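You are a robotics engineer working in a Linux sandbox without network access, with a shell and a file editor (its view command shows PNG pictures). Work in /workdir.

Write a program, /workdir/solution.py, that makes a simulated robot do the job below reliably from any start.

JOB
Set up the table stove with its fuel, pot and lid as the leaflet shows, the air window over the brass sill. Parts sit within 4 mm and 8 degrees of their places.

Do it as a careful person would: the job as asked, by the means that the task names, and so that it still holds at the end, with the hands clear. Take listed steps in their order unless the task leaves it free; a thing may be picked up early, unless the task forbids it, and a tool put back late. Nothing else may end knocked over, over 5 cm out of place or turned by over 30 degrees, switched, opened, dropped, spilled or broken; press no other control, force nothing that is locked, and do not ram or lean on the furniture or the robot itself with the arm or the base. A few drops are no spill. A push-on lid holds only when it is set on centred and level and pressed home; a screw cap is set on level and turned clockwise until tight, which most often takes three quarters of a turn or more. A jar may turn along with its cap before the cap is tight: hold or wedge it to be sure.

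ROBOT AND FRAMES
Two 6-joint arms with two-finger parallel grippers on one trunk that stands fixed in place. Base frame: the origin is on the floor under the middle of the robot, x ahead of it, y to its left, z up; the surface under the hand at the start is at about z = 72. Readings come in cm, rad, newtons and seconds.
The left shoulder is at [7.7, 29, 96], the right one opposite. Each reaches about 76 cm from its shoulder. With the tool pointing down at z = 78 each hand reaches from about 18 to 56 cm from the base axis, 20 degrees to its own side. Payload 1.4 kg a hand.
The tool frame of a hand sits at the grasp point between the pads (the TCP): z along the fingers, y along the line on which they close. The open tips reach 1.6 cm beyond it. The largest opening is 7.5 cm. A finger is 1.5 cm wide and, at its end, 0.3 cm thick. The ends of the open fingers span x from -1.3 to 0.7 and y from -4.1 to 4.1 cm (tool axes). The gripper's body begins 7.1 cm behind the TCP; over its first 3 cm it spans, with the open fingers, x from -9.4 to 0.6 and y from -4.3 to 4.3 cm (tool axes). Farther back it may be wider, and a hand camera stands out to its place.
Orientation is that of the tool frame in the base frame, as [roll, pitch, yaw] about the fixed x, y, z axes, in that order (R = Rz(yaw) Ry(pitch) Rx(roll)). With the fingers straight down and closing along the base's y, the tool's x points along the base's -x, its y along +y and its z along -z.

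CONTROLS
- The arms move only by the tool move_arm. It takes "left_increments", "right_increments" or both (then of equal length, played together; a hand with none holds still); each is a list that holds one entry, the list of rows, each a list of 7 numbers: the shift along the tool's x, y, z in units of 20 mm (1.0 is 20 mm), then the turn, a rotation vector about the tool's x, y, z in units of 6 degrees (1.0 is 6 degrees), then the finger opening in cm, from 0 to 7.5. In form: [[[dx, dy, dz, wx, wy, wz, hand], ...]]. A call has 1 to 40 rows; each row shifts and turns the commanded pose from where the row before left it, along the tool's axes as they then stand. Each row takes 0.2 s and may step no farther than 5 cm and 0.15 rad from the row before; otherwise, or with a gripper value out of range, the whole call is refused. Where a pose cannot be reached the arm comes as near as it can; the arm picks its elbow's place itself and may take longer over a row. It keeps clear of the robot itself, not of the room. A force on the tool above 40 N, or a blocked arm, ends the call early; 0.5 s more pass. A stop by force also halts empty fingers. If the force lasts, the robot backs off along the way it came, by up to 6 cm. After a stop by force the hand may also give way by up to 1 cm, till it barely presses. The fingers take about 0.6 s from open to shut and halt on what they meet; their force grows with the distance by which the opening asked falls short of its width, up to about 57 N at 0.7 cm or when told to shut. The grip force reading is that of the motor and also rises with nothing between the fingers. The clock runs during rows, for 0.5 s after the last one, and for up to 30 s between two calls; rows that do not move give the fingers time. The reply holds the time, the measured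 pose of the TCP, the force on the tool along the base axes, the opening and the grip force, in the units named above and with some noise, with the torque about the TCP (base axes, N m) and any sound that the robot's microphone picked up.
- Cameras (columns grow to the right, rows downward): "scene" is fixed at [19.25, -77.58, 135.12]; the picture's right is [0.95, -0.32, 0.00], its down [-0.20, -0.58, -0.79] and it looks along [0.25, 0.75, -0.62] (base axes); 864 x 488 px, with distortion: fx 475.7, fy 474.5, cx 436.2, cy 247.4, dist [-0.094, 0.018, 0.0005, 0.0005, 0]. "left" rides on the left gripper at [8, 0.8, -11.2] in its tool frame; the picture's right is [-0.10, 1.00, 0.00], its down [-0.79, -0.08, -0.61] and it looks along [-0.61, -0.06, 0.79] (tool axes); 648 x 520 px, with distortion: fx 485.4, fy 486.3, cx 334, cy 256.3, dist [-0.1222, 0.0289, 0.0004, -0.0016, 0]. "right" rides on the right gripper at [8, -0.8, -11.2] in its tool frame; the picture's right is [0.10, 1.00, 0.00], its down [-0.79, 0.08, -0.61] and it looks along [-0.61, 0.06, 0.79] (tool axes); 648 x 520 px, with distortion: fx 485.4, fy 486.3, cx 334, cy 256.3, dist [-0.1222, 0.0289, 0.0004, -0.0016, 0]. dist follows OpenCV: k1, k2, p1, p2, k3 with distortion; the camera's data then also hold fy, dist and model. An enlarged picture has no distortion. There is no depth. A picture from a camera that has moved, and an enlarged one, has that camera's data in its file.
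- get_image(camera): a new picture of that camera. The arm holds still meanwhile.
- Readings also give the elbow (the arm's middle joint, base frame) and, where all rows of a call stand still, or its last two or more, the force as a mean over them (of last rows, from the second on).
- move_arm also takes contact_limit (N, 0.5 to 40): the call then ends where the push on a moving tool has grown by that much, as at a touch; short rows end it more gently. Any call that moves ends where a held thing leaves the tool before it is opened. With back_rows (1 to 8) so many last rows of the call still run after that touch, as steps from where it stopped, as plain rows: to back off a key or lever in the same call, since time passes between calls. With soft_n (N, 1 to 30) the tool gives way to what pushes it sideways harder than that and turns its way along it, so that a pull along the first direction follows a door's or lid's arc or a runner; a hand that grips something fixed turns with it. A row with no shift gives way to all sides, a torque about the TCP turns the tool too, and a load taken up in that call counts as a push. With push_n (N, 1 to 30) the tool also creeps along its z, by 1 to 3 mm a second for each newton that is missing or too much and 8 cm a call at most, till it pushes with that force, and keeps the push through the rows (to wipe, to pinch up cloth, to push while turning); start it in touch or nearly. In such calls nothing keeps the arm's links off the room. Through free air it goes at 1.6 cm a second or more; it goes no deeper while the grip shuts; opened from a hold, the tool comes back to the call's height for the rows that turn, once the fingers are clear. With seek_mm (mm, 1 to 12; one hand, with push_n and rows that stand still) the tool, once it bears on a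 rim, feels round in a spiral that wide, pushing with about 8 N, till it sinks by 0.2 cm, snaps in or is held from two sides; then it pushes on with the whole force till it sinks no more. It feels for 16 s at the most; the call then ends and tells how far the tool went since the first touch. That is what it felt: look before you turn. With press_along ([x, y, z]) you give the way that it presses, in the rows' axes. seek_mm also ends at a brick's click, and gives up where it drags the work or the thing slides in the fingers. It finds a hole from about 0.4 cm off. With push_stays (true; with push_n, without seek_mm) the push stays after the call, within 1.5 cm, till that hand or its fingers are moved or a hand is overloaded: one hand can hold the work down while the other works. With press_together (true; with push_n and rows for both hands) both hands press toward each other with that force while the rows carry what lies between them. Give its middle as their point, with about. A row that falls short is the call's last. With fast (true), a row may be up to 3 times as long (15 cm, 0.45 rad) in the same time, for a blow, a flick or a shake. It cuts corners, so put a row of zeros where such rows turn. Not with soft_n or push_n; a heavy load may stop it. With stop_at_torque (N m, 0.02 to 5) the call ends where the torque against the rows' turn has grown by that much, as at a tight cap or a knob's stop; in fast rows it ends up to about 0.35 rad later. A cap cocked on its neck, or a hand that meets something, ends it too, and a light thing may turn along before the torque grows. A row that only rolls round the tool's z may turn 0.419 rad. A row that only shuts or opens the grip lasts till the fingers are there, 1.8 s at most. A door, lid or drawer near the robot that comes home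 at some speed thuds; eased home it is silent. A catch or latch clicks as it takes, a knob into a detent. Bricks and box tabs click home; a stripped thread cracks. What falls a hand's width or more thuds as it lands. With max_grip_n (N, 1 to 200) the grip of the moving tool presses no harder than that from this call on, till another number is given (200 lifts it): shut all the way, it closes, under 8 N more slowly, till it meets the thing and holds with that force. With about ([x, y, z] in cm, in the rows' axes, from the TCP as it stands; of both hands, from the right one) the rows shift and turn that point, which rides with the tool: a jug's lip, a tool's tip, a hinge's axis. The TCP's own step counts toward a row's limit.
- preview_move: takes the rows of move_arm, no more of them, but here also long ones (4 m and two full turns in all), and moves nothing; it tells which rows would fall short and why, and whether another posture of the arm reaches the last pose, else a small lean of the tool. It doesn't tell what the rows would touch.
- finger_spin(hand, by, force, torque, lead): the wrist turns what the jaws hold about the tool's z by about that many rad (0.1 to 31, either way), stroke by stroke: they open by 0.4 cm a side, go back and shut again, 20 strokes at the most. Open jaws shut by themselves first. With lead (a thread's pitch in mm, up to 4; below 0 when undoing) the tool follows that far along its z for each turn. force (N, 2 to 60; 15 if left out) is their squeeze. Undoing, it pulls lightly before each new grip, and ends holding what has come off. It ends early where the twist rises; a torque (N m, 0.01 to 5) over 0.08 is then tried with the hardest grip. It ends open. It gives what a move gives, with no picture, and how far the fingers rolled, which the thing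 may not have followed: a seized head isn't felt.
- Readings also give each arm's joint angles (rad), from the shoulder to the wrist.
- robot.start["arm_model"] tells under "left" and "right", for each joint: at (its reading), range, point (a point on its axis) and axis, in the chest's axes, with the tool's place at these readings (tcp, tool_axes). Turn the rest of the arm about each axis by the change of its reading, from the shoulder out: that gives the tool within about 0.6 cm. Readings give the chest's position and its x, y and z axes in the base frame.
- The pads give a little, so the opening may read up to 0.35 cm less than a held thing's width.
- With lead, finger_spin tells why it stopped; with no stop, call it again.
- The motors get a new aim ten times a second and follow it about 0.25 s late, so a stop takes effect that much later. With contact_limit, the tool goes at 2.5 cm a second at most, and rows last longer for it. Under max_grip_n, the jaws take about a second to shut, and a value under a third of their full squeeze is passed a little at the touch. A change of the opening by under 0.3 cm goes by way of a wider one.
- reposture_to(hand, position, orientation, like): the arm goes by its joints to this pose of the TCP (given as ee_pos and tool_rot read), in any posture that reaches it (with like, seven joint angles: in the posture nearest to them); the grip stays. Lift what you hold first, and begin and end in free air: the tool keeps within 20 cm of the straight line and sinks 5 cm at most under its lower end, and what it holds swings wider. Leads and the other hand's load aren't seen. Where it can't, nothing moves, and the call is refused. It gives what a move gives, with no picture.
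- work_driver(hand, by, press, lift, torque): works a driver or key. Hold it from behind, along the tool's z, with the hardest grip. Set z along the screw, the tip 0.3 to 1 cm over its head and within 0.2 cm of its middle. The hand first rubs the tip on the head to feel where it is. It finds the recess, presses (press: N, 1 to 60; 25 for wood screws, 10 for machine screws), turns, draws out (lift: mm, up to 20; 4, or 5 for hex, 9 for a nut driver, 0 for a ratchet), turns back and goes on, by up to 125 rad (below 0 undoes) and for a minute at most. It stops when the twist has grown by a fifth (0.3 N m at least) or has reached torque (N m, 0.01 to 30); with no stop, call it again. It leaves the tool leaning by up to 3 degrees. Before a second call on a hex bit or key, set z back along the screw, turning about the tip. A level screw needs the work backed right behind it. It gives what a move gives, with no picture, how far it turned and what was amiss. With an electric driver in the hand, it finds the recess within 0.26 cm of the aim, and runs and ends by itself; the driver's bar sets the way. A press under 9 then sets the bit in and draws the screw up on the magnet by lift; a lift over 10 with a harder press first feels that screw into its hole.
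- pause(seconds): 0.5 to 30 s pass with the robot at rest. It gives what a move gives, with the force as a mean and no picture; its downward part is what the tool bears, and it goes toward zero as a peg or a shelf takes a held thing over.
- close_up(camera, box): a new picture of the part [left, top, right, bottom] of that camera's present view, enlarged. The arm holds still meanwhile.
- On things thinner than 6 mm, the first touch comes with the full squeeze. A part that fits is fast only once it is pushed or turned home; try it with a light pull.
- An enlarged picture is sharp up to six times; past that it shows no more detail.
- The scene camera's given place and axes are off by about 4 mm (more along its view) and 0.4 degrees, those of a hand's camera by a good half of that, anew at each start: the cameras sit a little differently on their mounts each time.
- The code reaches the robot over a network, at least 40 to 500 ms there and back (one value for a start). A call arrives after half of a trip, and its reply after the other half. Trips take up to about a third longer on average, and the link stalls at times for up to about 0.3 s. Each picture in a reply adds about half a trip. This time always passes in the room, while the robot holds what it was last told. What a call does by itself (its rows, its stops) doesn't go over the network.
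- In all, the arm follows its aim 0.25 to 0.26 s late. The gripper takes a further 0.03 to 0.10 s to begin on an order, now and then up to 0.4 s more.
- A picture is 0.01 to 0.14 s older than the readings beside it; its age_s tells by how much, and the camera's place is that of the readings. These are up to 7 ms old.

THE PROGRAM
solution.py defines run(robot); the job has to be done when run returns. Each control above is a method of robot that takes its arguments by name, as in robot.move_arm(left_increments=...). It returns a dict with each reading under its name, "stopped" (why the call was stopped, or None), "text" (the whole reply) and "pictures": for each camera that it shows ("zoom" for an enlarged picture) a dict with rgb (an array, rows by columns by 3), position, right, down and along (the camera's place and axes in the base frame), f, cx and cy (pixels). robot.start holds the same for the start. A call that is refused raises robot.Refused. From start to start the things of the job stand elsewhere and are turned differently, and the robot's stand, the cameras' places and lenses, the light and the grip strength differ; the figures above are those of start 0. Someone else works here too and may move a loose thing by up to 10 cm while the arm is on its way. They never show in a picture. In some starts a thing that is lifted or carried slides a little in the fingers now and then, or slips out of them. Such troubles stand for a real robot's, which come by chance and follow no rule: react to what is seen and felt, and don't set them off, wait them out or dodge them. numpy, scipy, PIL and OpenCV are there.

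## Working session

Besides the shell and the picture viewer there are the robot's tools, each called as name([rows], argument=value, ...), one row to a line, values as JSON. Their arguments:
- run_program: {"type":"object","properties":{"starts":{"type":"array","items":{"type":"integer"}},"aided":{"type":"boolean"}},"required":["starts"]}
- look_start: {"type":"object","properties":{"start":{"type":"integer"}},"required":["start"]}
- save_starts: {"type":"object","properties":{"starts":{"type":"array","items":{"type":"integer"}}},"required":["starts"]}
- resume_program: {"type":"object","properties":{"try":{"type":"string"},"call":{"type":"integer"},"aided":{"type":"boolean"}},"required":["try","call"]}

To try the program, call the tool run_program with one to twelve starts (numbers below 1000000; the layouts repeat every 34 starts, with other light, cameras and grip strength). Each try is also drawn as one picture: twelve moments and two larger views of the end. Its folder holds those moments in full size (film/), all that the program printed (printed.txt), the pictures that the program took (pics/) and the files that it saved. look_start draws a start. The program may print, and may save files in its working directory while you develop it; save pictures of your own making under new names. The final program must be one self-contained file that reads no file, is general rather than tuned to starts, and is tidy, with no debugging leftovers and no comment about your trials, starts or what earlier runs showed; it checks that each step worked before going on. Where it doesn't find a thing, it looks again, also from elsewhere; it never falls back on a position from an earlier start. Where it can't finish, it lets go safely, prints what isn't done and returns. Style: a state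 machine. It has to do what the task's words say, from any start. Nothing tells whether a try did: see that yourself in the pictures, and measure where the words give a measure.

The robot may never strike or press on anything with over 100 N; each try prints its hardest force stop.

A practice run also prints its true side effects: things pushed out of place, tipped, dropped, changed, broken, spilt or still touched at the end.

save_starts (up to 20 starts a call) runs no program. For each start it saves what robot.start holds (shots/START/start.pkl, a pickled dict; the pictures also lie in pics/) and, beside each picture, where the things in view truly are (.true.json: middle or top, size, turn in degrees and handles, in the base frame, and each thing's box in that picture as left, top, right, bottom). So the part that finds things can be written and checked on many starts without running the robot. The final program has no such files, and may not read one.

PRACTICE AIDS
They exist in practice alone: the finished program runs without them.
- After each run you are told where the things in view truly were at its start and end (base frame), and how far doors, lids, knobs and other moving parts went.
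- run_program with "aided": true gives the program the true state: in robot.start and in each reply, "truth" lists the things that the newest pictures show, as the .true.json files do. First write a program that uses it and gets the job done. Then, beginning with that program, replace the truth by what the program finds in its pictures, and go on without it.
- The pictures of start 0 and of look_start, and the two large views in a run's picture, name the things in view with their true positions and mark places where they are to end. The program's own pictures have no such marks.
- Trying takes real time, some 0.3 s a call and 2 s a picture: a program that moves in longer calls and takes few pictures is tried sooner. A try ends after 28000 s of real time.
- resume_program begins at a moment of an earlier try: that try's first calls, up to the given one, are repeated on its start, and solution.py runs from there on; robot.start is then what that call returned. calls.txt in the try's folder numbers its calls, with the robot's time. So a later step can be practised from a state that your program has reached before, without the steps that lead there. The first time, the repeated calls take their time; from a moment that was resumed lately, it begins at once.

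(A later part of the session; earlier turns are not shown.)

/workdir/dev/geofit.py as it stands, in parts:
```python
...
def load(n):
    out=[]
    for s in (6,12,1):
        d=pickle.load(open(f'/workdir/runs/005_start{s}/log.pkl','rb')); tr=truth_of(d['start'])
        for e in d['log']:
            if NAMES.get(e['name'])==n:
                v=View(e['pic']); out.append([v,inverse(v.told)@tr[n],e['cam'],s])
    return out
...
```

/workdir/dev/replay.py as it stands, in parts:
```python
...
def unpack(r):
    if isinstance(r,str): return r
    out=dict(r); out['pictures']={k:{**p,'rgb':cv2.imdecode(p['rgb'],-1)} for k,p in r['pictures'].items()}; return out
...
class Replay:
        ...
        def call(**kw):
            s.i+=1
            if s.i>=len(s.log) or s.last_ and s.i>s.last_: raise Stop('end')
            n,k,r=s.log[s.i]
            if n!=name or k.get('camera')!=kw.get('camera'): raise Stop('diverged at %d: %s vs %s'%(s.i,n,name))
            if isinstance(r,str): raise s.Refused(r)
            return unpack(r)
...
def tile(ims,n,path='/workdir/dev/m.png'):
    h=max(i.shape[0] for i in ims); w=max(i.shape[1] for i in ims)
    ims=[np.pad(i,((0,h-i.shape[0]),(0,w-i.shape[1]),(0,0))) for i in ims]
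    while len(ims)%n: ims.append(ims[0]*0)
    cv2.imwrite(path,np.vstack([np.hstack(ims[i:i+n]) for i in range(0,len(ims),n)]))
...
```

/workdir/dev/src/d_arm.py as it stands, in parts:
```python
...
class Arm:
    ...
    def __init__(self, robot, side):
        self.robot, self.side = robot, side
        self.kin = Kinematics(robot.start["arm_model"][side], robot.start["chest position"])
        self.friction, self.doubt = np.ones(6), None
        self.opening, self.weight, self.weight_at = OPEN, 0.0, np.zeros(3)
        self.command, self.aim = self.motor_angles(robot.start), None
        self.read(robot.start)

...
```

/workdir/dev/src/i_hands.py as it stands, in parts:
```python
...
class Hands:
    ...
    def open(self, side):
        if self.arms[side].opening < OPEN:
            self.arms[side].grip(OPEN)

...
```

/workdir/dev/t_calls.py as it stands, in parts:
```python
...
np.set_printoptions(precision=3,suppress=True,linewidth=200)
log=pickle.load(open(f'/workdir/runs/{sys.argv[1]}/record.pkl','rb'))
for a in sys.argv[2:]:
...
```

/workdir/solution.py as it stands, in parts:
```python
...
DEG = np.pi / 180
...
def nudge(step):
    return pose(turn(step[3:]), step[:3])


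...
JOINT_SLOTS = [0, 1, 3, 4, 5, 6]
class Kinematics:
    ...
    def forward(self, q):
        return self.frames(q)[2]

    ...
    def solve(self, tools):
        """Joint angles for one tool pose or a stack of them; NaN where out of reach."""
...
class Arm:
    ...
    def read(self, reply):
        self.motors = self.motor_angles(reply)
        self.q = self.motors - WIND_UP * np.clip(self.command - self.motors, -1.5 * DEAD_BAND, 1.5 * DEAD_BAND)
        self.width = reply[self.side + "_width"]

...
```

View /workdir/runs/020_start0/film.png

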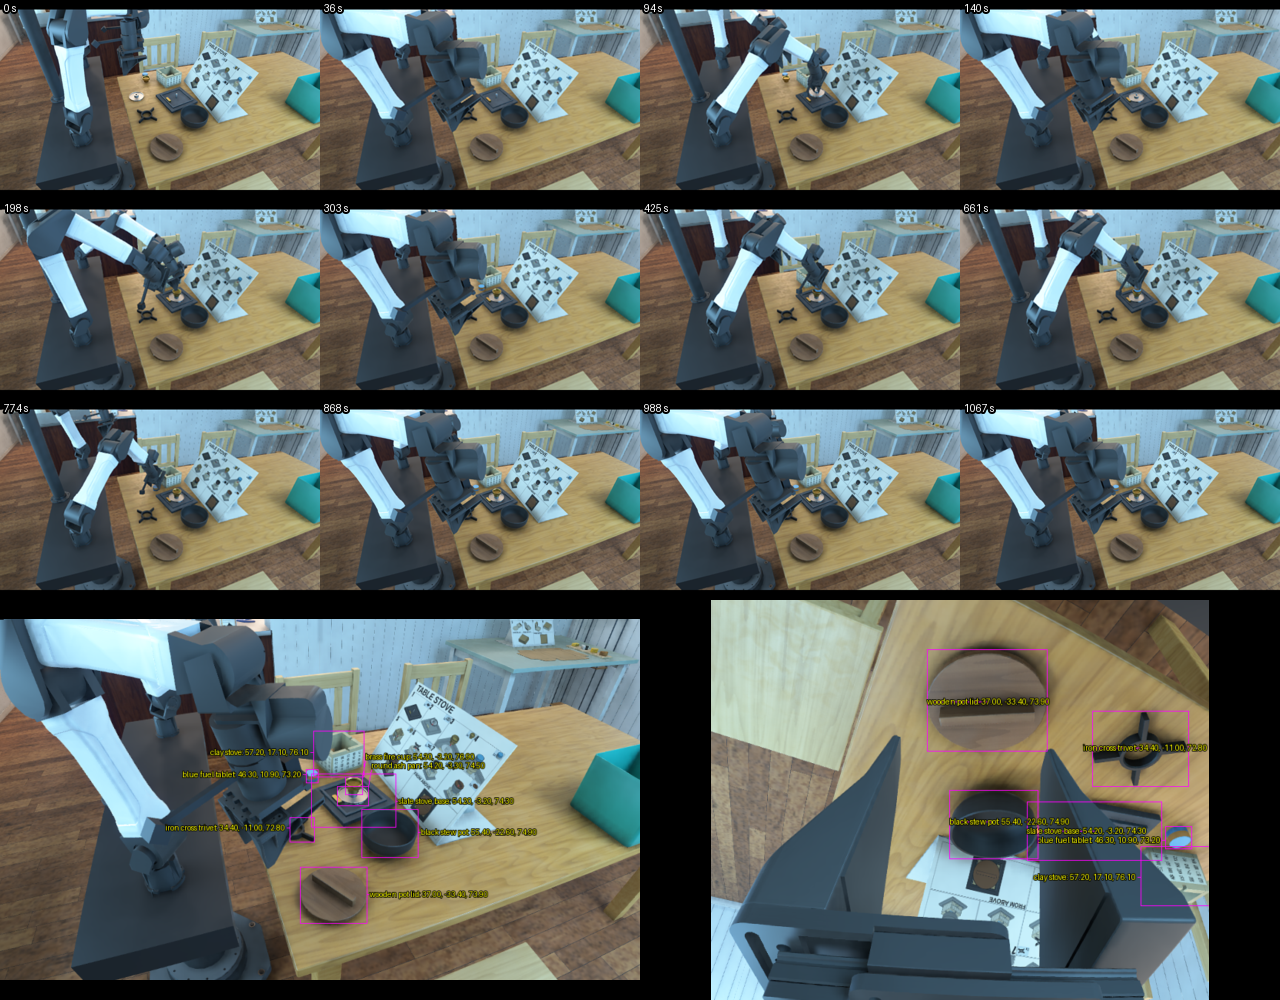

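```bash
cd /workdir; grep -n "" runs/020_start0/log.txt | sed -n '/!! DROP/,$p' | cut -c1-200 | head -90; cat dev/replay.py
```

```text
97:  !! DROP tablet at 7.3 from axis, height 8.2
98:  !! LANDED [('tablet', [49.8, 10.2, 73.2], 180)]
99:  !! Interrupted injected drop 
100:RECOVER ['tablet'] call 95 t=242 real=320
101:  holding False seated True goal [54.47 -3.32 77.36]
102:FIND ['tablet'] call 98 t=252 real=327
103:   look 101 left f485 ba0.65/0.8 st0.66/0.9 po0.61/0.5 tr0.72/0.7 pa0.51/0.5 cu0.55/1.0 le0.56/0.3 missing ['tablet'] 
104:   look 105 right f485 ba0.61/0.5 st0.62/1.0 pa0.61/0.5 cu0.50/1.0 missing ['tablet'] 
105:   look 106 scene f476 ba0.53/0.8 st0.45/0.3 po0.60/1.0 li0.49/1.0 tr0.54/1.0 pa0.54/0.5 cu0.53/1.0 le0.62/1.0 missing ['tablet'] 
106:   look 109 left f485 ba0.62/0.8 st0.62/0.5 po0.64/0.8 li0.56/0.6 tr0.66/1.0 pa0.52/0.5 cu0.58/1.0 le0.51/0.3  
107:PLAN ['tablet'] call 109 t=294 real=377
108:  plan right cost 0.87 final True tilt 35 goal [54.5  -3.22 77.4 ] lean 0
109:REACH ['tablet'] call 109 t=294 real=377
110:   look 113 right f485 ba0.63/0.3 st0.61/0.8 pa0.52/0.2 cu0.60/0.5 ta0.61/1.0  
111:GRASP ['tablet'] call 113 t=312 real=392
112:   look 115 right f485 ba0.49/0.3 st0.56/0.6 ta0.48/1.0  
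113:   down miss [-0.13  0.09 -0.09]
114:   look 117 right f485 ba0.46/0.3 st0.73/0.2 ta0.40/1.0  
115:  width 3.68
116:LIFT ['tablet'] call 118 t=326 real=404
117:   look 120 right f485 ba0.47/0.3 st0.57/0.4 ta0.42/0.7   rel [-4.35 13.44  0.63] true [-4.6 13.5  0.7] tilt 2.3/180
118:  grip err [-0.01  0.04  0.05  0.01 -0.02 -0.  ]
119:CARRY ['tablet'] call 120 t=328 real=409
120:   look 122 right f485 st0.66/0.6 cu0.58/0.3 ta0.43/0.7   rel [-2.87 10.23  8.58] true [-3.5 10.1  8.8] tilt 1.9/179
121:   look 125 right f485 ba0.67/0.3 st0.61/0.6 cu0.59/0.8 ta0.45/0.7   rel [-0.06  0.14  7.3 ] true [-0.1  0.2  7.4] tilt 0.5/178
122:   look 126 left f864 ba0.54/0.6 po0.67/1.0 pa0.62/0.6 cu0.63/0.9 ta0.49/0.6   rel [-0.01  0.17  7.4 ] true [-0.1  0.2  7.4] tilt 1.3/178
123:ALIGN ['tablet'] call 126 t=343 real=432
124:   down miss [0.09 0.09 0.23]
125:   look 128 right f485 ba0.65/0.3 st0.59/0.6 pa0.58/0.3 cu0.62/0.7 ta0.42/0.7   rel [0.31 0.19 5.94] true [0.  0.  6.1] tilt 1.0/179
126:   look 129 left f866 ba0.56/0.6 po0.67/0.7 pa0.61/0.6 cu0.63/0.7 ta0.48/0.6   rel [0.11 0.07 6.06] true [0.  0.  6.1] tilt 6.5/179
127:   down miss [-0.09  0.14 -0.06]
128:   offs mean [-0.08  0.14 -0.06] max xy 0.16 z -0.07..-0.06 trim [-3.08  1.2   2.2  -0.28 -4.23 -1.54] F [0.1, 0.9, 2.7]
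129:   down miss [-0.04  0.12  0.08]
130:   offs mean [-0.03  0.11  0.08] max xy 0.12 z 0.07..0.08 trim [-4.21  1.72  2.27 -0.37 -5.4  -1.62] F [-0.1, 0.4, 1.6]
131:   down miss [-0.04 -0.05  0.07]
132:   offs mean [-0.05 -0.05  0.07] max xy 0.07 z 0.07..0.07 trim [-3.84  2.51  2.2  -1.76 -4.54 -0.96] F [0.2, 0.8, 1.7]
133:LOWER ['tablet'] call 132 t=366 real=456
134:   offs mean [-0.05 -0.05  1.72] max xy 0.07 z 1.72..1.72 trim [-3.84  2.51  2.2  -1.76 -4.54 -0.96] F [0.2, 0.8, 1.7]
135:   look 135 right f485 ba0.64/0.4 st0.62/0.5 pa0.62/0.4 cu0.61/0.6 ta0.54/0.6   rel [-0.2  -0.32  4.55] true [ 0.3 -0.1  4.5] tilt 5.9/173
136:   look 136 left f866 ba0.56/0.6 po0.68/0.6 pa0.61/0.6 cu0.57/0.6 ta0.53/0.4   rel [0.26 0.05 4.34] true [ 0.3 -0.1  4.5] tilt 4.8/173
137:   offs mean [0.09 0.14 0.06] max xy 0.17 z -0.10..0.22 trim [-3.84  2.51  2.2  -1.76 -4.54 -0.96] F [-2.5, -1.4, 1.4]
138:ALIGN ['tablet'] call 137 t=376 real=473
139:   down miss [ 0.09 -0.08 -0.12]
140:   look 139 right f485 ba0.65/0.3 st0.59/0.6 pa0.59/0.3 cu0.62/0.7 ta0.45/0.7   rel [-0.3  -0.38  6.03] true [ 0.2 -0.1  5.9] tilt 1.6/177
141:   look 140 left f868 ba0.55/0.6 po0.67/0.7 pa0.61/0.6 cu0.61/0.7 ta0.53/0.6   rel [ 0.18 -0.11  5.91] true [ 0.2 -0.1  6. ] tilt 2.0/177
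142:   down miss [ 0.05 -0.03 -0.15]
143:   offs mean [ 0.05 -0.03 -0.16] max xy 0.06 z -0.16..-0.15 trim [-2.5   0.19  2.1   0.94 -4.17 -2.53] F [-0.7, -0.5, 1.4]
144:LOWER ['tablet'] call 141 t=386 real=486
145:   offs mean [ 0.05 -0.03  1.49] max xy 0.06 z 1.49..1.50 trim [-2.5   0.19  2.1   0.94 -4.17 -2.53] F [-0.7, -0.5, 1.4]
146:   look 144 right f485 ba0.61/0.4 st0.59/0.5 pa0.60/0.5 cu0.60/0.5 ta0.59/0.6   rel [-0.53 -0.47  4.43] true [ 0.2 -0.1  4.3] tilt 0.2/180
147:   look 145 left f866 ba0.57/0.6 po0.67/0.5 pa0.61/0.6 cu0.58/0.5   rel [-0.53 -0.46  4.43] true [ 0.2 -0.1  4.3] tilt 0.2/180
148:   offs mean [-0.61 -0.47  0.17] max xy 0.77 z 0.17..0.18 trim [-2.5   0.19  2.1   0.94 -4.17 -2.53] F [0.4, -0.7, 0.1]
149:ALIGN ['tablet'] call 146 t=396 real=504
150:   down miss [ 0.08 -0.14  0.08]
151:   look 148 right f485 ba0.64/0.3 st0.61/0.6 pa0.58/0.3 cu0.65/0.7 ta0.49/0.7   rel [ 0.19 -0.06  5.98] true [0.8 0.3 5.8] tilt 0.6/180
152:   look 149 left f867 ba0.55/0.6 po0.66/0.7 pa0.61/0.6 cu0.57/0.7 ta0.59/0.6   rel [0.8  0.34 5.85] true [0.8 0.3 5.9] tilt 0.4/180
153:   down miss [0.06 0.02 0.11]
154:   offs mean [0.05 0.03 0.11] max xy 0.06 z 0.10..0.12 trim [-0.77  1.42  2.23  0.85 -2.12 -2.33] F [-0.4, 0.1, 2.8]
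155:LOWER ['tablet'] call 150 t=407 real=519
156:   offs mean [0.05 0.03 1.76] max xy 0.06 z 1.75..1.77 trim [-0.77  1.42  2.23  0.85 -2.12 -2.33] F [-0.4, 0.1, 2.8]
157:   look 153 right f485 ba0.60/0.4 st0.57/0.5 pa0.61/0.5 cu0.60/0.5 ta0.62/0.6   rel [-0.47 -0.39  4.41] true [0.2 0.  4.3] tilt 0.6/179
158:   look 154 left f868 ba0.58/0.6 po0.69/0.5 pa0.59/0.6 cu0.60/0.5   rel [-0.47 -0.39  4.41] true [0.2 0.  4.3] tilt 0.6/179
159:   offs mean [-0.55 -0.38  0.16] max xy 0.67 z 0.14..0.18 trim [-0.77  1.42  2.23  0.85 -2.12 -2.33] F [0.9, 0.8, 1.2]
160:ALIGN ['tablet'] call 155 t=416 real=537
161:   down miss [-0.05 -0.12 -0.04]
162:   look 157 right f485 ba0.63/0.3 st0.60/0.6 pa0.60/0.3 cu0.63/0.6 ta0.50/0.8   rel [ 0.08 -0.24  5.91] true [0.8 0.1 5.8] tilt 0.4/180
163:   look 158 left f867 ba0.57/0.6 po0.66/0.7 pa0.60/0.6 cu0.56/0.7 ta0.47/0.6   rel [0.71 0.28 5.84] true [0.8 0.1 5.8] tilt 5.9/180
164:  !! Setback the tablet has slid in the fingers 
165:RECOVER ['tablet'] call 158 t=421 real=547
166:   look 161 right f485 ba0.66/0.3 st0.60/0.6 cu0.60/0.9 ta0.48/0.7   rel [ 0.02 -0.33  7.5 ] true [ 0.5 -0.1  7.4] tilt 1.3/179
167:   look 162 left f2832 cu0.74/0.2 ta0.48/0.6   rel [ 0.46 -0.07  7.44] true [ 0.5 -0.1  7.4] tilt 1.3/179
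168:  holding True seated True goal [54.5  -3.22 77.4 ] depth 1.13
169:CARRY ['tablet'] call 162 t=428 real=558
170:   look 166 right f485 ba0.67/0.3 st0.61/0.6 cu0.60/0.8 ta0.44/0.7   rel [0.18 0.16 7.18] true [-0.1  0.   7.3] tilt 1.8/179
171:   look 167 left f863 ba0.57/0.6 po0.68/0.8 pa0.61/0.6 cu0.63/0.9 ta0.50/0.6   rel [-0.    0.02  7.4 ] true [-0.1  0.   7.3] tilt 6.8/179
172:ALIGN ['tablet'] call 167 t=442 real=575
173:   down miss [-0.01 -0.07  0.06]
174:   look 169 right f485 ba0.66/0.3 st0.61/0.6 pa0.60/0.4 cu0.63/0.7 ta0.53/0.8   rel [-0.53 -0.43  5.94] true [ 0.  -0.1  5.8] tilt 6.7/173
175:   look 170 left f865 ba0.56/0.6 po0.70/0.7 pa0.59/0.6 cu0.59/0.7 ta0.44/0.6   rel [-0.01 -0.05  5.81] true [ 0.  -0.1  5.8] tilt 3.8/173
176:   down miss [0.06 0.12 0.04]
177:   offs mean [0.06 0.12 0.04] max xy 0.14 z 0.04..0.05 trim [-0.36  0.67  1.4  -1.6  -1.14  0.85] F [0.2, 1.9, 1.5]
178:   down miss [0.06 0.02 0.12]
179:   offs mean [0.08 0.03 0.13] max xy 0.08 z 0.12..0.14 trim [-0.52  2.24 -0.6   1.24 -1.82  0.73] F [0.3, 0.9, 2.8]
180:LOWER ['tablet'] call 172 t=462 real=597
181:   offs mean [0.08 0.03 1.78] max xy 0.08 z 1.77..1.79 trim [-0.52  2.24 -0.6   1.24 -1.82  0.73] F [0.3, 0.9, 2.8]
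182:   look 175 right f485 ba0.64/0.4 st0.62/0.5 pa0.62/0.4 cu0.60/0.6 ta0.53/0.7   rel [-0.3  -0.33  4.56] true [0.2 0.  4.5] tilt 4.3/174
183:   look 176 left f863 ba0.57/0.6 po0.68/0.6 pa0.61/0.6 cu0.55/0.6 ta0.63/0.4   rel [-0.    0.39  4.49] true [0.3 0.  4.5] tilt 3.1/174
184:   offs mean [-0.16  0.37  0.24] max xy 0.41 z 0.14..0.35 trim [-0.52  2.24 -0.6   1.24 -1.82  0.73] F [-1.3, -0.4, 0.8]
185:ALIGN ['tablet'] call 177 t=471 real=614
186:   down miss [0.08 0.02 0.01]
"""replay.py RUN [calls to draw...]: runs the run's own solution.py on its recorded replies"""
import sys,os,pickle,numpy as np,cv2
def unpack(r):
    if isinstance(r,str): return r
    out=dict(r); out['pictures']={k:{**p,'rgb':cv2.imdecode(p['rgb'],-1)} for k,p in r['pictures'].items()}; return out
class Stop(BaseException): pass
class Replay:
    class Refused(Exception): pass
    def __init__(s,run,last=None): s.log=pickle.load(open(f'/workdir/runs/{run}/record.pkl','rb')); s.start=unpack(s.log[0][2]); s.i=0; s.last_=last
    def __getattr__(s,name):
        def call(**kw):
            s.i+=1
            if s.i>=len(s.log) or s.last_ and s.i>s.last_: raise Stop('end')
            n,k,r=s.log[s.i]
            if n!=name or k.get('camera')!=kw.get('camera'): raise Stop('diverged at %d: %s vs %s'%(s.i,n,name))
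            if isinstance(r,str): raise s.Refused(r)
            return unpack(r)
        return call
def rgb_of(v): return np.clip(np.exp(v.tone)-25,0,255).astype(np.uint8)
def overlay(v,items,scale=1,gamma=.7):
    im=cv2.resize((255*(rgb_of(v)[...,::-1]/255.)**gamma).astype(np.uint8),None,fx=scale,fy=scale,interpolation=cv2.INTER_CUBIC)
    for spots,col in items:
        for u in (v.project(spots)+.5)*scale-.5:
            if abs(u).max()<1e4: cv2.circle(im,(int(u[0]*16),int(u[1]*16)),14,col,-1,cv2.LINE_AA,4)
    return im
def tile(ims,n,path='/workdir/dev/m.png'):
    h=max(i.shape[0] for i in ims); w=max(i.shape[1] for i in ims)
    ims=[np.pad(i,((0,h-i.shape[0]),(0,w-i.shape[1]),(0,0))) for i in ims]
    while len(ims)%n: ims.append(ims[0]*0)
    cv2.imwrite(path,np.vstack([np.hstack(ims[i:i+n]) for i in range(0,len(ims),n)]))
def replay(run,last=None,hook=None,src=None,echo=False):
    G={'__name__':'sol'}; import types; m=types.ModuleType('sol'); sys.modules['sol']=m; G=m.__dict__
    exec(compile(open(src or f'/workdir/runs/{run}/solution.py').read(),'sol','exec'),G)
    G['ECHO']=echo
    if hook: G['HOOK']=lambda *a: hook(G,*a)
    rec=G['Recorder'](Replay(run,last)); G['_pack']=lambda r:r; job=G['Job'](rec); G['instrument'](job,rec)
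    try: job.run()
    except Stop as e: print('stop:',e)
    return G,job,rec
def draw(G,job,camera,picture,scale=1):
    shot=G['Shot'](job.belief,camera,picture); items=[]
    for n in job.belief.things():
        rel=shot.seen(n).pose; pts=shot.fit(n).visible(rel)[0]
        items.append((G['apply'](rel,pts),(0,0,255) if n in job.eyes.missing else (0,255,0) if n!=job.name else (255,0,255)))
    return overlay(shot.view,items,scale)
if __name__=='__main__':
    want=[int(a) for a in sys.argv[2:]]; ims=[]; sc=float(os.environ.get('SCALE',1))
    def hook(G,job,rec,camera,picture):
        if len(rec.log)-1 in want:
            im=draw(G,job,camera,picture,sc); cv2.putText(im,'%d %s'%(len(rec.log)-1,camera),(8,22),0,.7,(255,255,0),2); ims.append(im)
    replay(sys.argv[1],max(want),hook,os.environ.get('SRC'),bool(os.environ.get('ECHO')))
    tile(ims,min(len(ims),int(os.environ.get('COLS',2))))
```

```bash
cd /workdir; cat > dev/t_crop.py <<'E'
"""t_crop.py RUN name call...: crops round the true box of a thing"""
import sys; sys.path.insert(0,'/workdir/dev')
from replay import *
log=pickle.load(open(f'/workdir/runs/{sys.argv[1]}/record.pkl','rb')); ims=[]
for c in map(int,sys.argv[3:]):
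    r=unpack(log[c][2]); t=r['truth']; t=t.get('things') if isinstance(t,dict) else t
    for k,p in r['pictures'].items():
        x=[a for a in t if sys.argv[2] in a['name']]
        if not x: continue
        q=np.array(x[0]['centre'])-p['position']; u=np.array([q@p['right'],q@p['down']])/(q@p['along'])*p['f']+[p['cx'],p['cy']]; h=int(float(os.environ.get('R',5))*p['f']/(q@p['along']))+12
        im=np.pad(p['rgb'],((400,400),(400,400),(0,0)))[int(u[1])+400-h:int(u[1])+400+h,int(u[0])+400-h:int(u[0])+400+h,::-1]
        if im.size: im=cv2.resize(im,(320,320),interpolation=cv2.INTER_CUBIC); cv2.putText(im,str(c),(5,20),0,.6,(0,255,255),2); ims.append(im)
tile(ims,4)
E
python dev/t_crop.py 020_start0 tablet 101 105 109 113 115 117 126 144 83 85 87 90; grep -n look runs/020_start0/log.txt | sed -n 22,34p | cut -c1-120
```

```text
52:   look 50 left f485 ba0.56/0.6 st0.63/0.6 po0.65/1.0 li0.63/0.4 pa0.53/0.7 cu0.63/1.0  
54:   look 52 left f485 ba0.58/0.6 po0.63/0.8 li0.60/0.3 pa0.57/0.7 cu0.65/1.0  
56:   look 54 left f485 ba0.59/0.5 po0.60/0.6 li0.59/0.3 pa0.48/0.7 cu0.65/1.0 ta0.68/0.7  
58:   look 56 left f485 ba0.59/0.5 po0.61/0.8 li0.58/0.3 pa0.47/0.7 cu0.65/1.0 ta0.68/0.6  
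61:   look 59 left f485 ba0.58/0.5 st0.64/0.2 po0.58/0.7 pa0.51/0.5 cu0.68/0.9 ta0.72/0.3   rel [-11.22  25.65   0.84] t
64:   look 61 left f485 st0.70/0.4 po0.71/0.6 li0.61/0.8 tr0.66/0.9 cu0.63/0.9   rel [-8.12 17.75  5.74] true [-8.1 17.6
65:   look 63 left f485 ba0.58/0.6 po0.64/0.5 pa0.56/0.4 cu0.62/0.9   rel [-3.68  8.04  6.32] true [-3.7  8.   6.4] tilt
66:   look 66 left f485 ba0.62/0.4 po0.64/0.5 pa0.67/0.7 cu0.65/0.9   rel [-0.   -0.16  5.48] true [ 0.  -0.2  5.6] tilt
67:   look 67 right f830 ba0.53/0.8 st0.63/0.6 pa0.58/0.8 cu0.60/0.4   rel [ 0.01 -0.12  5.55] true [ 0.  -0.2  5.6] til
70:   look 69 left f485 ba0.53/0.5 po0.58/0.5 pa0.62/0.6 cu0.67/0.9   rel [-0.36 -0.16  4.06] true [-0.4 -0.2  4.1] tilt
71:   look 70 right f830 ba0.54/0.7 st0.64/0.5 pa0.57/0.7 cu0.59/0.3   rel [-0.37 -0.1   4.07] true [-0.4 -0.2  4.1] til
76:   look 74 left f485 ba0.50/0.4 po0.59/0.4 pa0.60/0.6 cu0.65/0.9   rel [ 0.06 -0.07  2.61] true [ 0.  -0.1  2.7] tilt
77:   look 75 right f830 ba0.55/0.7 st0.66/0.3 pa0.55/0.6 cu0.66/0.3   rel [ 0.03 -0.02  2.59] true [ 0.  -0.1  2.7] til
```

View /workdir/dev/m.png

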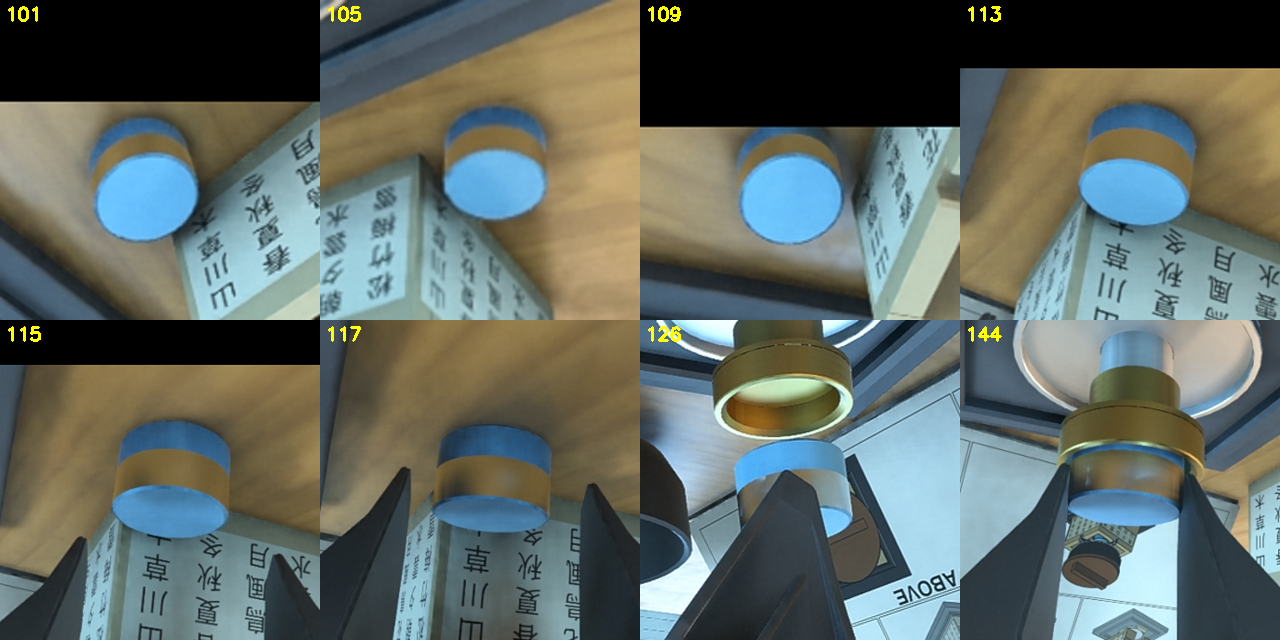

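```bash
cd /workdir; sed -n '/DROP stove/,$p' runs/020_start3/log.txt | cut -c1-170 | head -34; echo; sed -n '/^REACH/,/^LIFT/p' runs/020_start5/log.txt | head -24 | cut -c1-170; echo;  sed -n '/DROP pot/,/^ALIGN/p' runs/020_start5/log.txt | cut -c1-190;  echo;  sed -n '/DROP lid/,/^PLAN/p' runs/020_start5/log.txt | cut -c1-190
```

```text
  !! DROP stove at 5.7 from axis, height 10.2
  !! LANDED [('stove', [40.3, 10.0, 78.0], 90)]
  !! Interrupted injected drop 
RECOVER ['stove'] call 189 t=476 real=606
  holding False seated True goal [42.95 -5.16 73.55]
FIND ['stove'] call 192 t=483 real=611
   look 195 left f485 ba0.62/0.5 po0.58/0.4 li0.60/0.7 tr0.69/0.7 le0.68/0.2 missing ['stove'] 
   look 199 right f485 ba0.63/0.2 cu0.56/0.5 ta0.62/0.3 missing ['stove'] 
   look 200 scene f615 ba0.54/0.6 li0.59/0.3 tr0.56/1.0 pa0.51/0.3 cu0.45/0.3 ta0.62/0.4 le0.67/0.6 missing ['stove'] 
   look 203 left f485 ba0.48/0.5 po0.60/0.4 li0.49/0.6 tr0.63/1.0  
   look 205 left f485 ba0.63/0.5 st0.52/1.0 po0.59/0.5 tr0.70/0.5 pa0.44/0.3 cu0.58/0.3 ta0.67/0.2  
   look 207 left f485 ba0.59/0.4 st0.65/0.9 pa0.54/0.5 cu0.58/0.7 ta0.62/0.8 le0.71/0.2  
   look 209 left f485 ba0.53/0.4 st0.53/1.0 po0.61/1.0 tr0.59/0.6 cu0.53/0.5 ta0.67/0.8 le0.63/0.2  
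   look 211 left f485 ba0.63/0.5 st0.52/1.0 po0.57/0.5 tr0.70/0.5 pa0.48/0.4 cu0.56/0.3 ta0.62/0.2  
   look 212 scene f615 ba0.55/0.9 st0.51/1.0 po0.49/1.0 li0.57/1.0 tr0.56/1.0 pa0.45/0.6 cu0.42/0.7 ta0.51/0.9 le0.66/0.8  
   look 214 left f485 ba0.58/0.4 st0.67/0.9 pa0.53/0.5 cu0.59/0.7 ta0.63/0.8 le0.71/0.2  
   look 216 left f485 ba0.53/0.4 st0.52/1.0 po0.62/1.0 tr0.59/0.6 cu0.45/0.5 ta0.66/0.8 le0.64/0.3  
   look 218 left f485 ba0.63/0.5 st0.52/1.0 po0.57/0.5 tr0.70/0.5 pa0.46/0.3 cu0.59/0.3 ta0.68/0.3  
   look 220 left f485 ba0.59/0.4 st0.65/0.9 pa0.55/0.5 cu0.60/0.7 ta0.63/0.8 le0.72/0.2  
   look 222 left f485 ba0.52/0.4 st0.52/1.0 po0.62/1.0 tr0.59/0.6 cu0.52/0.5 ta0.69/0.8 le0.63/0.2  
   look 223 scene f615 ba0.55/0.9 st0.53/1.0 po0.49/1.0 li0.57/1.0 tr0.56/1.0 pa0.46/0.6 cu0.43/0.7 ta0.52/0.8 le0.66/0.8  
   look 225 left f485 ba0.64/0.5 st0.53/1.0 po0.57/0.5 tr0.69/0.5 pa0.47/0.3 cu0.57/0.4 ta0.68/0.3  
   look 227 left f485 ba0.58/0.4 st0.66/0.9 pa0.54/0.5 cu0.60/0.7 ta0.62/0.8 le0.71/0.2  
   look 229 left f485 ba0.54/0.4 st0.54/1.0 po0.62/1.0 tr0.60/0.6 cu0.49/0.5 ta0.67/0.8 le0.63/0.3  
   look 231 left f485 ba0.64/0.5 st0.52/1.0 po0.58/0.5 tr0.69/0.5 pa0.48/0.3 cu0.58/0.3 ta0.66/0.2  
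   look 233 left f485 ba0.59/0.4 st0.66/0.9 pa0.55/0.5 cu0.59/0.7 ta0.63/0.8 le0.71/0.2  
   look 234 scene f615 ba0.55/0.9 st0.43/0.7 po0.50/1.0 li0.57/1.0 tr0.56/1.0 pa0.46/0.6 cu0.42/0.7 ta0.51/0.8 le0.67/0.8  
   look 236 left f485 ba0.50/0.4 st0.47/1.0 po0.60/1.0 tr0.58/0.6 cu0.51/0.5 ta0.65/0.8 le0.64/0.2  
   look 238 left f485 ba0.63/0.5 st0.50/1.0 po0.59/0.5 tr0.69/0.5 pa0.45/0.3 cu0.61/0.3 ta0.58/0.2  
   look 240 left f485 ba0.57/0.4 st0.64/0.9 pa0.54/0.5 cu0.57/0.7 ta0.64/0.8 le0.71/0.2  
RETIRE ['stove'] call 240 t=702 real=932

REACH ['pan'] call 13 t=33 real=49
   look 17 right f485 st0.64/0.6 pa0.52/1.0 cu0.52/1.0 ta0.67/0.4  
GRASP ['pan'] call 17 t=47 real=63
   look 19 right f485 st0.52/0.2 cu0.54/1.0 ta0.61/0.4 missing ['pan'] 
  width 4.5
RECOVER ['pan'] call 19 t=51 real=68
  holding False seated True goal [47.14  3.74 73.59]
FIND ['pan'] call 21 t=56 real=72
   look 24 left f485 ba0.59/0.7 st0.60/0.6 tr0.64/0.4 cu0.54/1.0 missing ['pan'] 
   look 26 left f485 ba0.62/0.5 st0.63/0.9 tr0.67/0.9 cu0.52/0.4 ta0.56/0.7 missing ['pan'] 
   look 27 scene f599 ba0.54/1.0 st0.54/0.9 po0.49/1.0 li0.53/1.0 tr0.54/1.0 le0.65/0.9 missing ['pan'] 
   look 29 left f485 ba0.62/0.3 st0.61/0.6 li0.44/0.5 tr0.58/1.0 cu0.64/0.5  
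PLAN ['pan'] call 29 t=100 real=144
  plan right cost 0.36 final True tilt 25 goal [47.13  3.61 73.58] lean 0
REACH ['pan'] call 29 t=100 real=144
   look 33 right f485 st0.63/0.6 pa0.53/1.0 cu0.50/1.0 ta0.63/0.6  
GRASP ['pan'] call 33 t=124 real=162
   look 35 right f485 pa0.52/1.0 cu0.51/1.0 ta0.64/0.4  
   down miss [ 0.11 -0.07  0.07]
   look 37 right f485 pa0.56/0.9 cu0.62/0.4  
  width 2.51
LIFT ['pan'] call 38 t=133 real=173
REACH ['cup'] call 65 t=184 real=256
   look 69 left f485 ba0.57/0.3 st0.67/0.6 li0.55/0.4 tr0.54/0.9 cu0.58/1.0  

  !! DROP pot at 6.6 from axis, height 12.7
  !! LANDED [('pot', [51.1, -8.5, 77.6], 53)]
  !! Interrupted injected drop 
RECOVER ['pot'] call 235 t=519 real=721
  holding False seated True goal [47.06  3.74 82.03]
FIND ['pot'] call 238 t=527 real=726
   look 242 left f485 st0.73/0.3 tr0.60/0.6 cu0.55/0.3 ta0.65/0.4 missing ['pot'] 
   look 246 right f485 ba0.44/0.5 st0.71/0.3 le0.58/0.3 missing ['pot'] 
   look 247 scene f599 ba0.42/0.4 st0.58/0.4 li0.56/0.6 tr0.47/0.5 le0.45/0.7 missing ['pot'] 
   look 250 left f485 st0.72/0.2 li0.58/1.0 tr0.63/0.7 cu0.53/0.2 ta0.64/0.4  
PLAN ['pot'] call 250 t=586 real=810
  plan right cost 0.71 final True tilt 25 goal [47.1   3.82 82.02] lean 0
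REACH ['pot'] call 250 t=586 real=810
   look 255 right f485 po0.69/0.5 le0.67/0.4  
   look 256 left f1297 po0.84/0.3 tr0.58/0.6  
GRASP ['pot'] call 256 t=616 real=836
   look 258 right f485 po0.71/0.5 le0.65/0.3  
   look 259 left f1306 po0.84/0.3 tr0.60/0.5  
   down miss [-0.12 -0.21 -0.22]
   look 261 right f485 po0.60/0.5 tr0.64/0.4 le0.59/0.3  
   look 262 left f1303 po0.82/0.3 tr0.59/0.5  
  width 0.37
LIFT ['pot'] call 263 t=627 real=851
   look 265 right f485 po0.56/0.4 tr0.66/0.3 le0.59/0.3   rel [  3.07 -11.04   5.14] true [  2.7 -11.2   5.1] tilt 52.8/53
   look 266 left f1287 po0.84/0.3 tr0.64/0.4   rel [  3.05 -11.07   5.14] true [  2.7 -11.2   5.1] tilt 52.9/53
  grip err [-0.26  0.02  0.07 -0.    0.01 -0.  ]
CARRY ['pot'] call 266 t=630 real=858
   look 269 right f485 po0.48/0.4 le0.75/0.2   rel [ 2.42 -7.07 13.31] true [ 2.2 -7.1 13.2] tilt 32.3/32
   look 271 right f485 po0.60/0.4   rel [-0.02  0.36 12.96] true [ 0.   0.4 12.6] tilt 0.3/0
   look 272 scene f1613 po0.70/0.3 le0.75/0.3   rel [-0.05  0.32 12.88] true [ 0.   0.4 12.6] tilt 0.4/0
  !! Setback the base is not where it was 
RECOVER ['pot'] call 272 t=646 real=887
   look 275 right f485 po0.59/0.4 missing ['base']  rel [-0.3   0.18 14.49] true [-0.2  0.2 14.3] tilt 1.1/1
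   look 276 scene f2422 po0.74/0.3 missing ['base']  rel [-0.2   0.14 14.49] true [-0.2  0.2 14.3] tilt 1.2/1
   look 277 scene f599 po0.46/0.3 li0.48/0.3 le0.43/0.9 missing ['base']  rel [-0.17  0.2  14.53] true [-0.2  0.2 14.3] tilt 1.0/1
   look 279 left f485 ba0.43/0.5 st0.69/0.4 tr0.56/0.8 ta0.66/0.2   rel [-0.17  0.2  14.54] true [-0.2  0.2 14.3] tilt 1.0/1
  holding True seated True goal [47.1   3.82 82.02] depth 2.21
CARRY ['pot'] call 279 t=657 real=913
   look 281 right f485 po0.60/0.4   rel [-0.03  0.19 12.71] true [-0.2  0.2 12.4] tilt 0.4/0
   look 282 scene f1631 po0.68/0.3 le0.75/0.2   rel [-0.12  0.18 12.59] true [-0.2  0.2 12.4] tilt 0.6/0
  !! Setback the base is not where it was 
RECOVER ['pot'] call 282 t=660 real=922
   look 285 right f485 po0.61/0.4 missing ['base']  rel [-0.33  0.08 13.97] true [-0.3  0.1 13.8] tilt 1.2/1
   look 286 scene f2422 po0.74/0.3 missing ['base']  rel [-0.26  0.04 13.98] true [-0.3  0.1 13.8] tilt 1.3/1
   look 287 scene f599 po0.41/0.3 li0.49/0.3 le0.44/0.9 missing ['base']  rel [-0.32  0.16 13.87] true [-0.3  0.1 13.8] tilt 3.1/1
   look 289 left f485 ba0.43/0.4 st0.68/0.4 tr0.60/0.7 ta0.62/0.2   rel [-0.32  0.16 13.87] true [-0.3  0.1 13.9] tilt 3.1/1
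  holding True seated True goal [47.1   3.82 82.02] depth 2.38
CARRY ['pot'] call 289 t=670 real=946
   look 291 right f485 po0.60/0.4   rel [ 0.03 -0.04 12.74] true [ 0.  -0.1 12.6] tilt 1.9/2
   look 292 scene f1631 po0.67/0.4 le0.76/0.2   rel [ 0.1  -0.13 12.72] true [ 0.  -0.1 12.6] tilt 2.0/2
  !! Setback the base is not where it was 
RECOVER ['pot'] call 292 t=672 real=957
   look 295 right f485 po0.60/0.4 missing ['base']  rel [-0.11 -0.27 13.95] true [-0.1 -0.2 13.9] tilt 2.1/2
   look 296 scene f2422 po0.71/0.4 missing ['base']  rel [-0.05 -0.28 13.95] true [-0.1 -0.2 13.9] tilt 2.1/2
   look 298 left f485 ba0.51/0.5 st0.60/0.4 po0.54/0.6 li0.46/0.3 tr0.55/0.6 ta0.55/0.2   rel [-0.03 -0.26 13.92] true [-0.1 -0.2 13.9] tilt 2.3/2
  holding True seated False goal [ 47.5 -16.5  72. ] depth 2.19
CARRY ['pot'] call 298 t=683 real=980
   look 300 right f485 st0.67/0.2 po0.59/0.4 cu0.49/0.2   rel [-0.03 -6.55 13.06] true [-0.3 -6.5 13.1] tilt 1.5/2
   look 302 right f485 ba0.50/0.4 st0.61/0.3 po0.60/0.4   rel [  0.32 -16.2   10.38] true [ -0.1 -16.2  10.4] tilt 0.4/0
   look 305 right f485 ba0.54/0.4 po0.59/0.4   rel [  0.53 -20.03   3.66] true [  0.  -20.2   3.8] tilt 0.4/1
   look 306 left f589 st0.71/0.5 po0.63/0.5 li0.57/0.6 tr0.69/0.9 ta0.69/0.2   rel [  0.51 -20.16   3.82] true [  0.  -20.2   3.8] tilt 0.3/1
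ALIGN ['pot'] call 306 t=699 real=1012

  !! DROP lid at 1.2 from axis, height 17.9
  !! LANDED [('lid', [46.6, 1.1, 89.4], 10)]
  !! Interrupted injected drop 
RECOVER ['lid'] call 367 t=821 real=1201
  !! Interrupted the left arm is held up 
RECOVER ['lid'] call 370 t=830 real=1209
  holding False seated True goal [47.    3.74 86.89]
FIND ['lid'] call 371 t=831 real=1210
   look 374 left f485 po0.58/0.5 le0.57/0.2 missing ['lid'] 
   look 378 right f485 st0.60/0.3 le0.70/0.3 missing ['lid'] 
   look 379 scene f599 ba0.43/0.3 po0.45/0.3 le0.45/0.7 missing ['lid'] 
   look 382 left f485 po0.58/0.5  
PLAN ['lid'] call 382 t=921 real=1497
```

```bash
cd /workdir; export OMP_NUM_THREADS=1 OPENBLAS_NUM_THREADS=1; cat dev/t_calls.py | head -30; python dev/t_calls.py 020_start5 365-371 | cut -c1-260; python - <<'E'
import pickle
log=pickle.load(open('/workdir/runs/020_start5/record.pkl','rb'))
for c in (13,17,19,24,29,33):
    t=log[c][2].get('truth'); t=t.get('things') if isinstance(t,dict) else t
    print(c,[(x['centre']) for x in t or [] if 'pan' in x['name']])
E
COLS=3 SCALE=0.65 timeout 550 python dev/replay.py 020_start3 195 199 203 205 207 209
```

```text
import sys,pickle,numpy as np
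np.set_printoptions(precision=3,suppress=True,linewidth=200)
log=pickle.load(open(f'/workdir/runs/{sys.argv[1]}/record.pkl','rb'))
for a in sys.argv[2:]:
    lo,hi=(list(map(int,a.split('-')))*2)[:2]
    for i in range(lo,hi+1):
        n,k,r=log[i]
        if isinstance(r,str): print(i,n,'REFUSED',r); continue
        if n!='move_arm': print(i,n,k, [(x['name'][:9],x['centre'],x.get('tilt')) for x in (r.get('truth') or []) if len(sys.argv)<4 or True][:9]); continue
        s='left' if 'left_increments' in k else 'right'; rows=np.array(k[s+'_increments'][0])
        print(i,s,len(rows),'rows open',rows[-1,6],{a:b for a,b in k.items() if 'incr' not in a},'t',r['t'],'pos',r[s+'_ee_pos'],'w',r[s+'_width'],'gf',r[s+'_grasp_force'],'F',r[s+'_ft_force'],'q',r[s+'_joint angles'],r['stopped'] or '',[ (kk,r[kk]) for kk in r if kk not in log[0][2] and kk not in('truth',)])
365 left 4 rows open 1.78 {'max_grip_n': 200} t 818.3 pos [47.09, 1.12, 94.49] w 1.74 gf 0.0 F [3.5, -1.8, 0.3] q [0.485, 0.691, 0.0, 1.089, 1.031, 0.951, -1.138]  [('left_mean force', [3.7, -1.14, 0.67]), ('right_mean force', [0.38, 0.18, -0.44]), ("left join
366 get_image {'camera': 'scene'} [('slate sto', [47.8, 2.5, 74.3], 0), ('brass fir', [47.8, 2.5, 76.9], 0), ('blue fuel', [47.8, 2.5, 78.6], 0), ('clay stov', [47.8, 2.5, 77.7], 0), ('iron cros', [47.8, 2.6, 81.8], 0), ('black ste', [47.9, 2.5, 84.8], 0), ('w
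367 left 9 rows open 1.78 {} t 820.7 pos [47.18, 1.07, 96.8] w 1.74 gf 0.1 F [-1.7, 0.9, -0.9] q [0.485, 0.689, 0.0, 1.005, 1.105, 0.951, -1.138]  [("left joints allow a turn about the tool's z of", [0.873, -3.316])]
368 left 4 rows open 0.0 {'max_grip_n': 200} t 822.3 pos [47.18, 1.03, 96.82] w 0.0 gf 40.3 F [0.4, -0.3, 0.2] q [0.485, 0.689, 0.0, 1.004, 1.105, 0.951, -1.138]  [('left_mean force', [0.19, 0.0, -0.15]), ('right_mean force', [0.29, 0.29, 0.1]), ("left joints 
369 left 4 rows open 3.3 {'max_grip_n': 200} t 823.8 pos [47.17, 1.02, 96.83] w 3.29 gf 0.1 F [-0.5, 0.4, 0.3] q [0.485, 0.689, 0.0, 1.004, 1.105, 0.951, -1.138]  [('left_mean force', [0.65, -0.21, -0.34]), ('right_mean force', [0.53, 0.3, -0.13]), ("left join
370 left 26 rows open 3.3 {} t 829.6 pos [50.24, -0.45, 104.41] w 3.29 gf 0.1 F [3.1, -2.2, -0.3] q [0.483, 0.853, 0.0, 0.445, 1.347, 0.951, -1.14]  [("left joints allow a turn about the tool's z of", [0.873, 0.0])]
371 left 4 rows open 3.3 {'max_grip_n': 200} t 831.0 pos [50.24, -0.44, 104.4] w 3.29 gf 0.0 F [2.9, -1.8, 0.2] q [0.483, 0.853, 0.0, 0.447, 1.347, 0.951, -1.14]  [('left_mean force', [2.48, -2.06, 0.08]), ('right_mean force', [0.01, 0.26, -0.22]), ("left join
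13 [[27.9, 20.0, 72.9]]
17 [[27.9, 20.0, 72.9]]
19 [[27.0, 14.3, 72.9]]
24 [[27.0, 14.3, 72.9]]
29 [[27.0, 14.3, 72.9]]
33 [[27.0, 14.3, 72.9]]
Trouble in CARRY: injected drop
Trouble in CARRY: injected drop
Trouble in CARRY: injected drop
stop: end
```

View /workdir/dev/m.png

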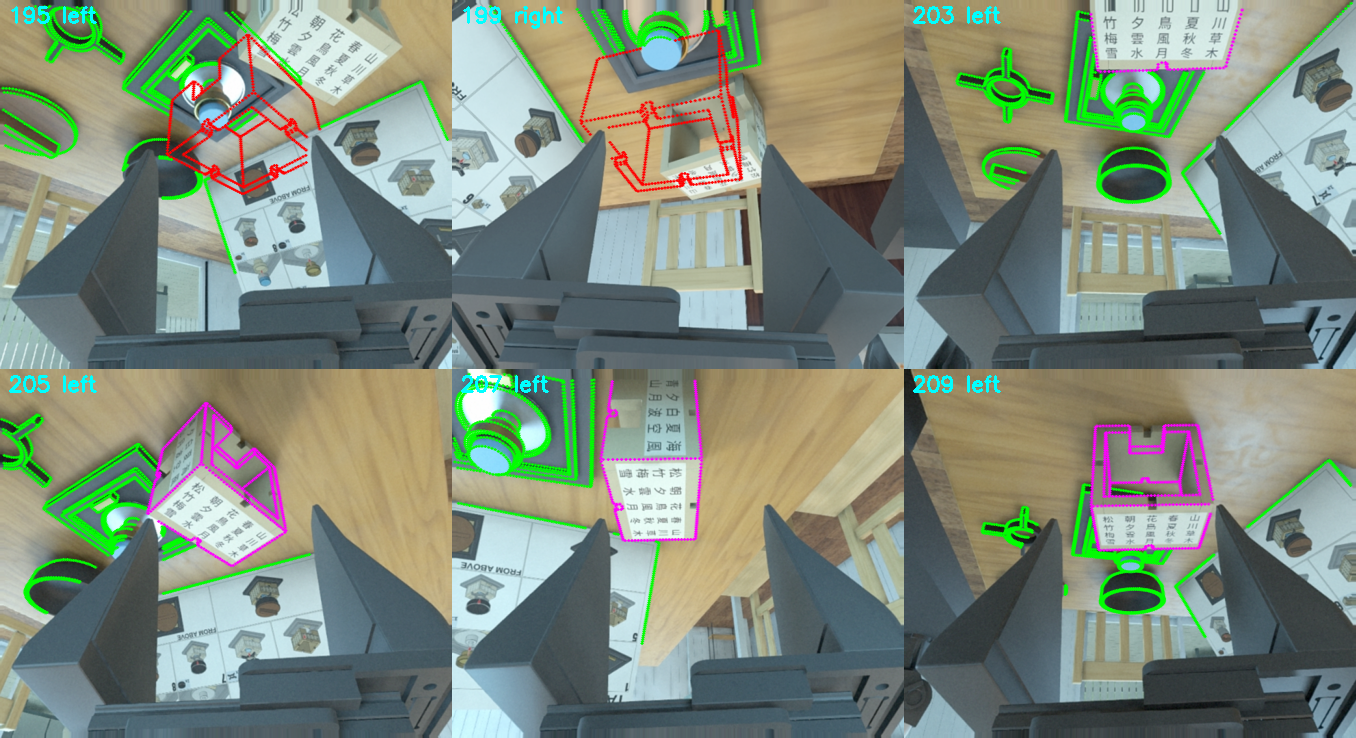

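```bash
cd /workdir; export OMP_NUM_THREADS=1 OPENBLAS_NUM_THREADS=1; python - <<'E'
import pickle,numpy as np
np.set_printoptions(precision=3,suppress=True,linewidth=200)
src=open('/workdir/runs/020_start5/solution.py').read().split('# ---- development')[0]; exec(src)
log=pickle.load(open('/workdir/runs/020_start5/record.pkl','rb')); st=log[0][2]
kin=Kinematics(st['arm_model']['left'],st['chest position'])
q0=np.array(log[369][2]['left_joint angles'])[JOINT_SLOTS]; T=kin.forward(q0); print(T[:3,3],q0)
for r in np.array(log[370][1]['left_increments'][0]):
    T=T@nudge(np.r_[r[:3]*2,r[3:6]*6*DEG]); print(T[:3,3],kin.solve(T))
print({k:v for k,v in log[370][2].items() if k.startswith('left')})
E
```

```text
[47.184  1.053 96.827] [ 0.485  0.689  1.004  1.105  0.951 -1.138]
[47.137  1.21  97.236] [ 0.485  0.688  0.986  1.126  0.959 -1.138]
[47.132  1.212 97.396] [ 0.485  0.688  0.98   1.131  0.959 -1.138]
[47.153  1.212 95.856] [ 0.485  0.725  0.972  1.139  0.959 -1.138]
[47.152  1.211 96.097] [ 0.485  0.727  0.959  1.15   0.959 -1.138]
[47.149  1.21  96.418] [ 0.485  0.729  0.943  1.164  0.959 -1.138]
[47.147  1.208 96.815] [ 0.485  0.732  0.921  1.182  0.959 -1.138]
[47.144  1.207 97.279] [ 0.485  0.737  0.894  1.204  0.959 -1.138]
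[47.14   1.205 97.795] [ 0.485  0.743  0.863  1.229  0.959 -1.138]
[47.136  1.203 98.338] [ 0.485  0.751  0.828  1.257  0.959 -1.138]
[47.132  1.201 98.885] [ 0.485  0.76   0.789  1.286  0.959 -1.138]
[47.126  1.2   99.414] [ 0.485  0.77   0.749  1.316  0.959 -1.138]
[47.12   1.199 99.904] [ 0.485  0.782  0.708  1.345  0.959 -1.138]
[ 47.115   1.199 100.341] [ 0.486  0.794  0.668  1.373  0.959 -1.137]
[ 47.109   1.199 100.717] [ 0.486  0.806  0.63   1.399  0.959 -1.137]
[ 47.101   1.201 101.032] [ 0.486  0.818  0.596  1.422  0.959 -1.137]
[ 47.099   1.2   101.276] [ 0.486  0.829  0.565  1.441  0.959 -1.137]
[ 47.091   1.203 101.475] [ 0.486  0.838  0.54   1.458  0.959 -1.137]
[ 47.092   1.201 101.611] [ 0.486  0.846  0.519  1.47   0.959 -1.137]
[ 47.089   1.202 101.714] [ 0.486  0.852  0.503  1.48   0.959 -1.137]
[ 47.086   1.203 101.789] [ 0.486  0.856  0.491  1.488  0.959 -1.137]
[ 47.082   1.205 101.842] [ 0.486  0.86   0.483  1.493  0.959 -1.137]
[ 47.079   1.206 101.878] [ 0.486  0.862  0.477  1.496  0.959 -1.137]
[ 47.077   1.207 101.907] [ 0.486  0.863  0.473  1.499  0.959 -1.137]
[ 47.077   1.207 101.907] [ 0.486  0.863  0.473  1.499  0.959 -1.137]
[ 47.077   1.207 101.907] [ 0.486  0.863  0.473  1.499  0.959 -1.137]
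[ 47.048   1.213 103.12 ] [ 0.486  0.83   0.489  1.483  0.959 -1.137]
{'left_ee_pos': [50.24, -0.45, 104.41], 'left_tool_rot': [2.845, 0.725, 1.243], 'left_ft_force': [3.1, -2.2, -0.3], 'left_torque': [-0.29, -0.5, 0.0], 'left_width': 3.29, 'left_grasp_force': 0.1, 'left_joint angles': [0.483, 0.853, 0.0, 0.445, 1.347, 0.951, -1.14], 'left_elbow': [25.39, 19.79, 113.4], "left joints allow a turn about the tool's z of": [0.873, 0.0]}
```

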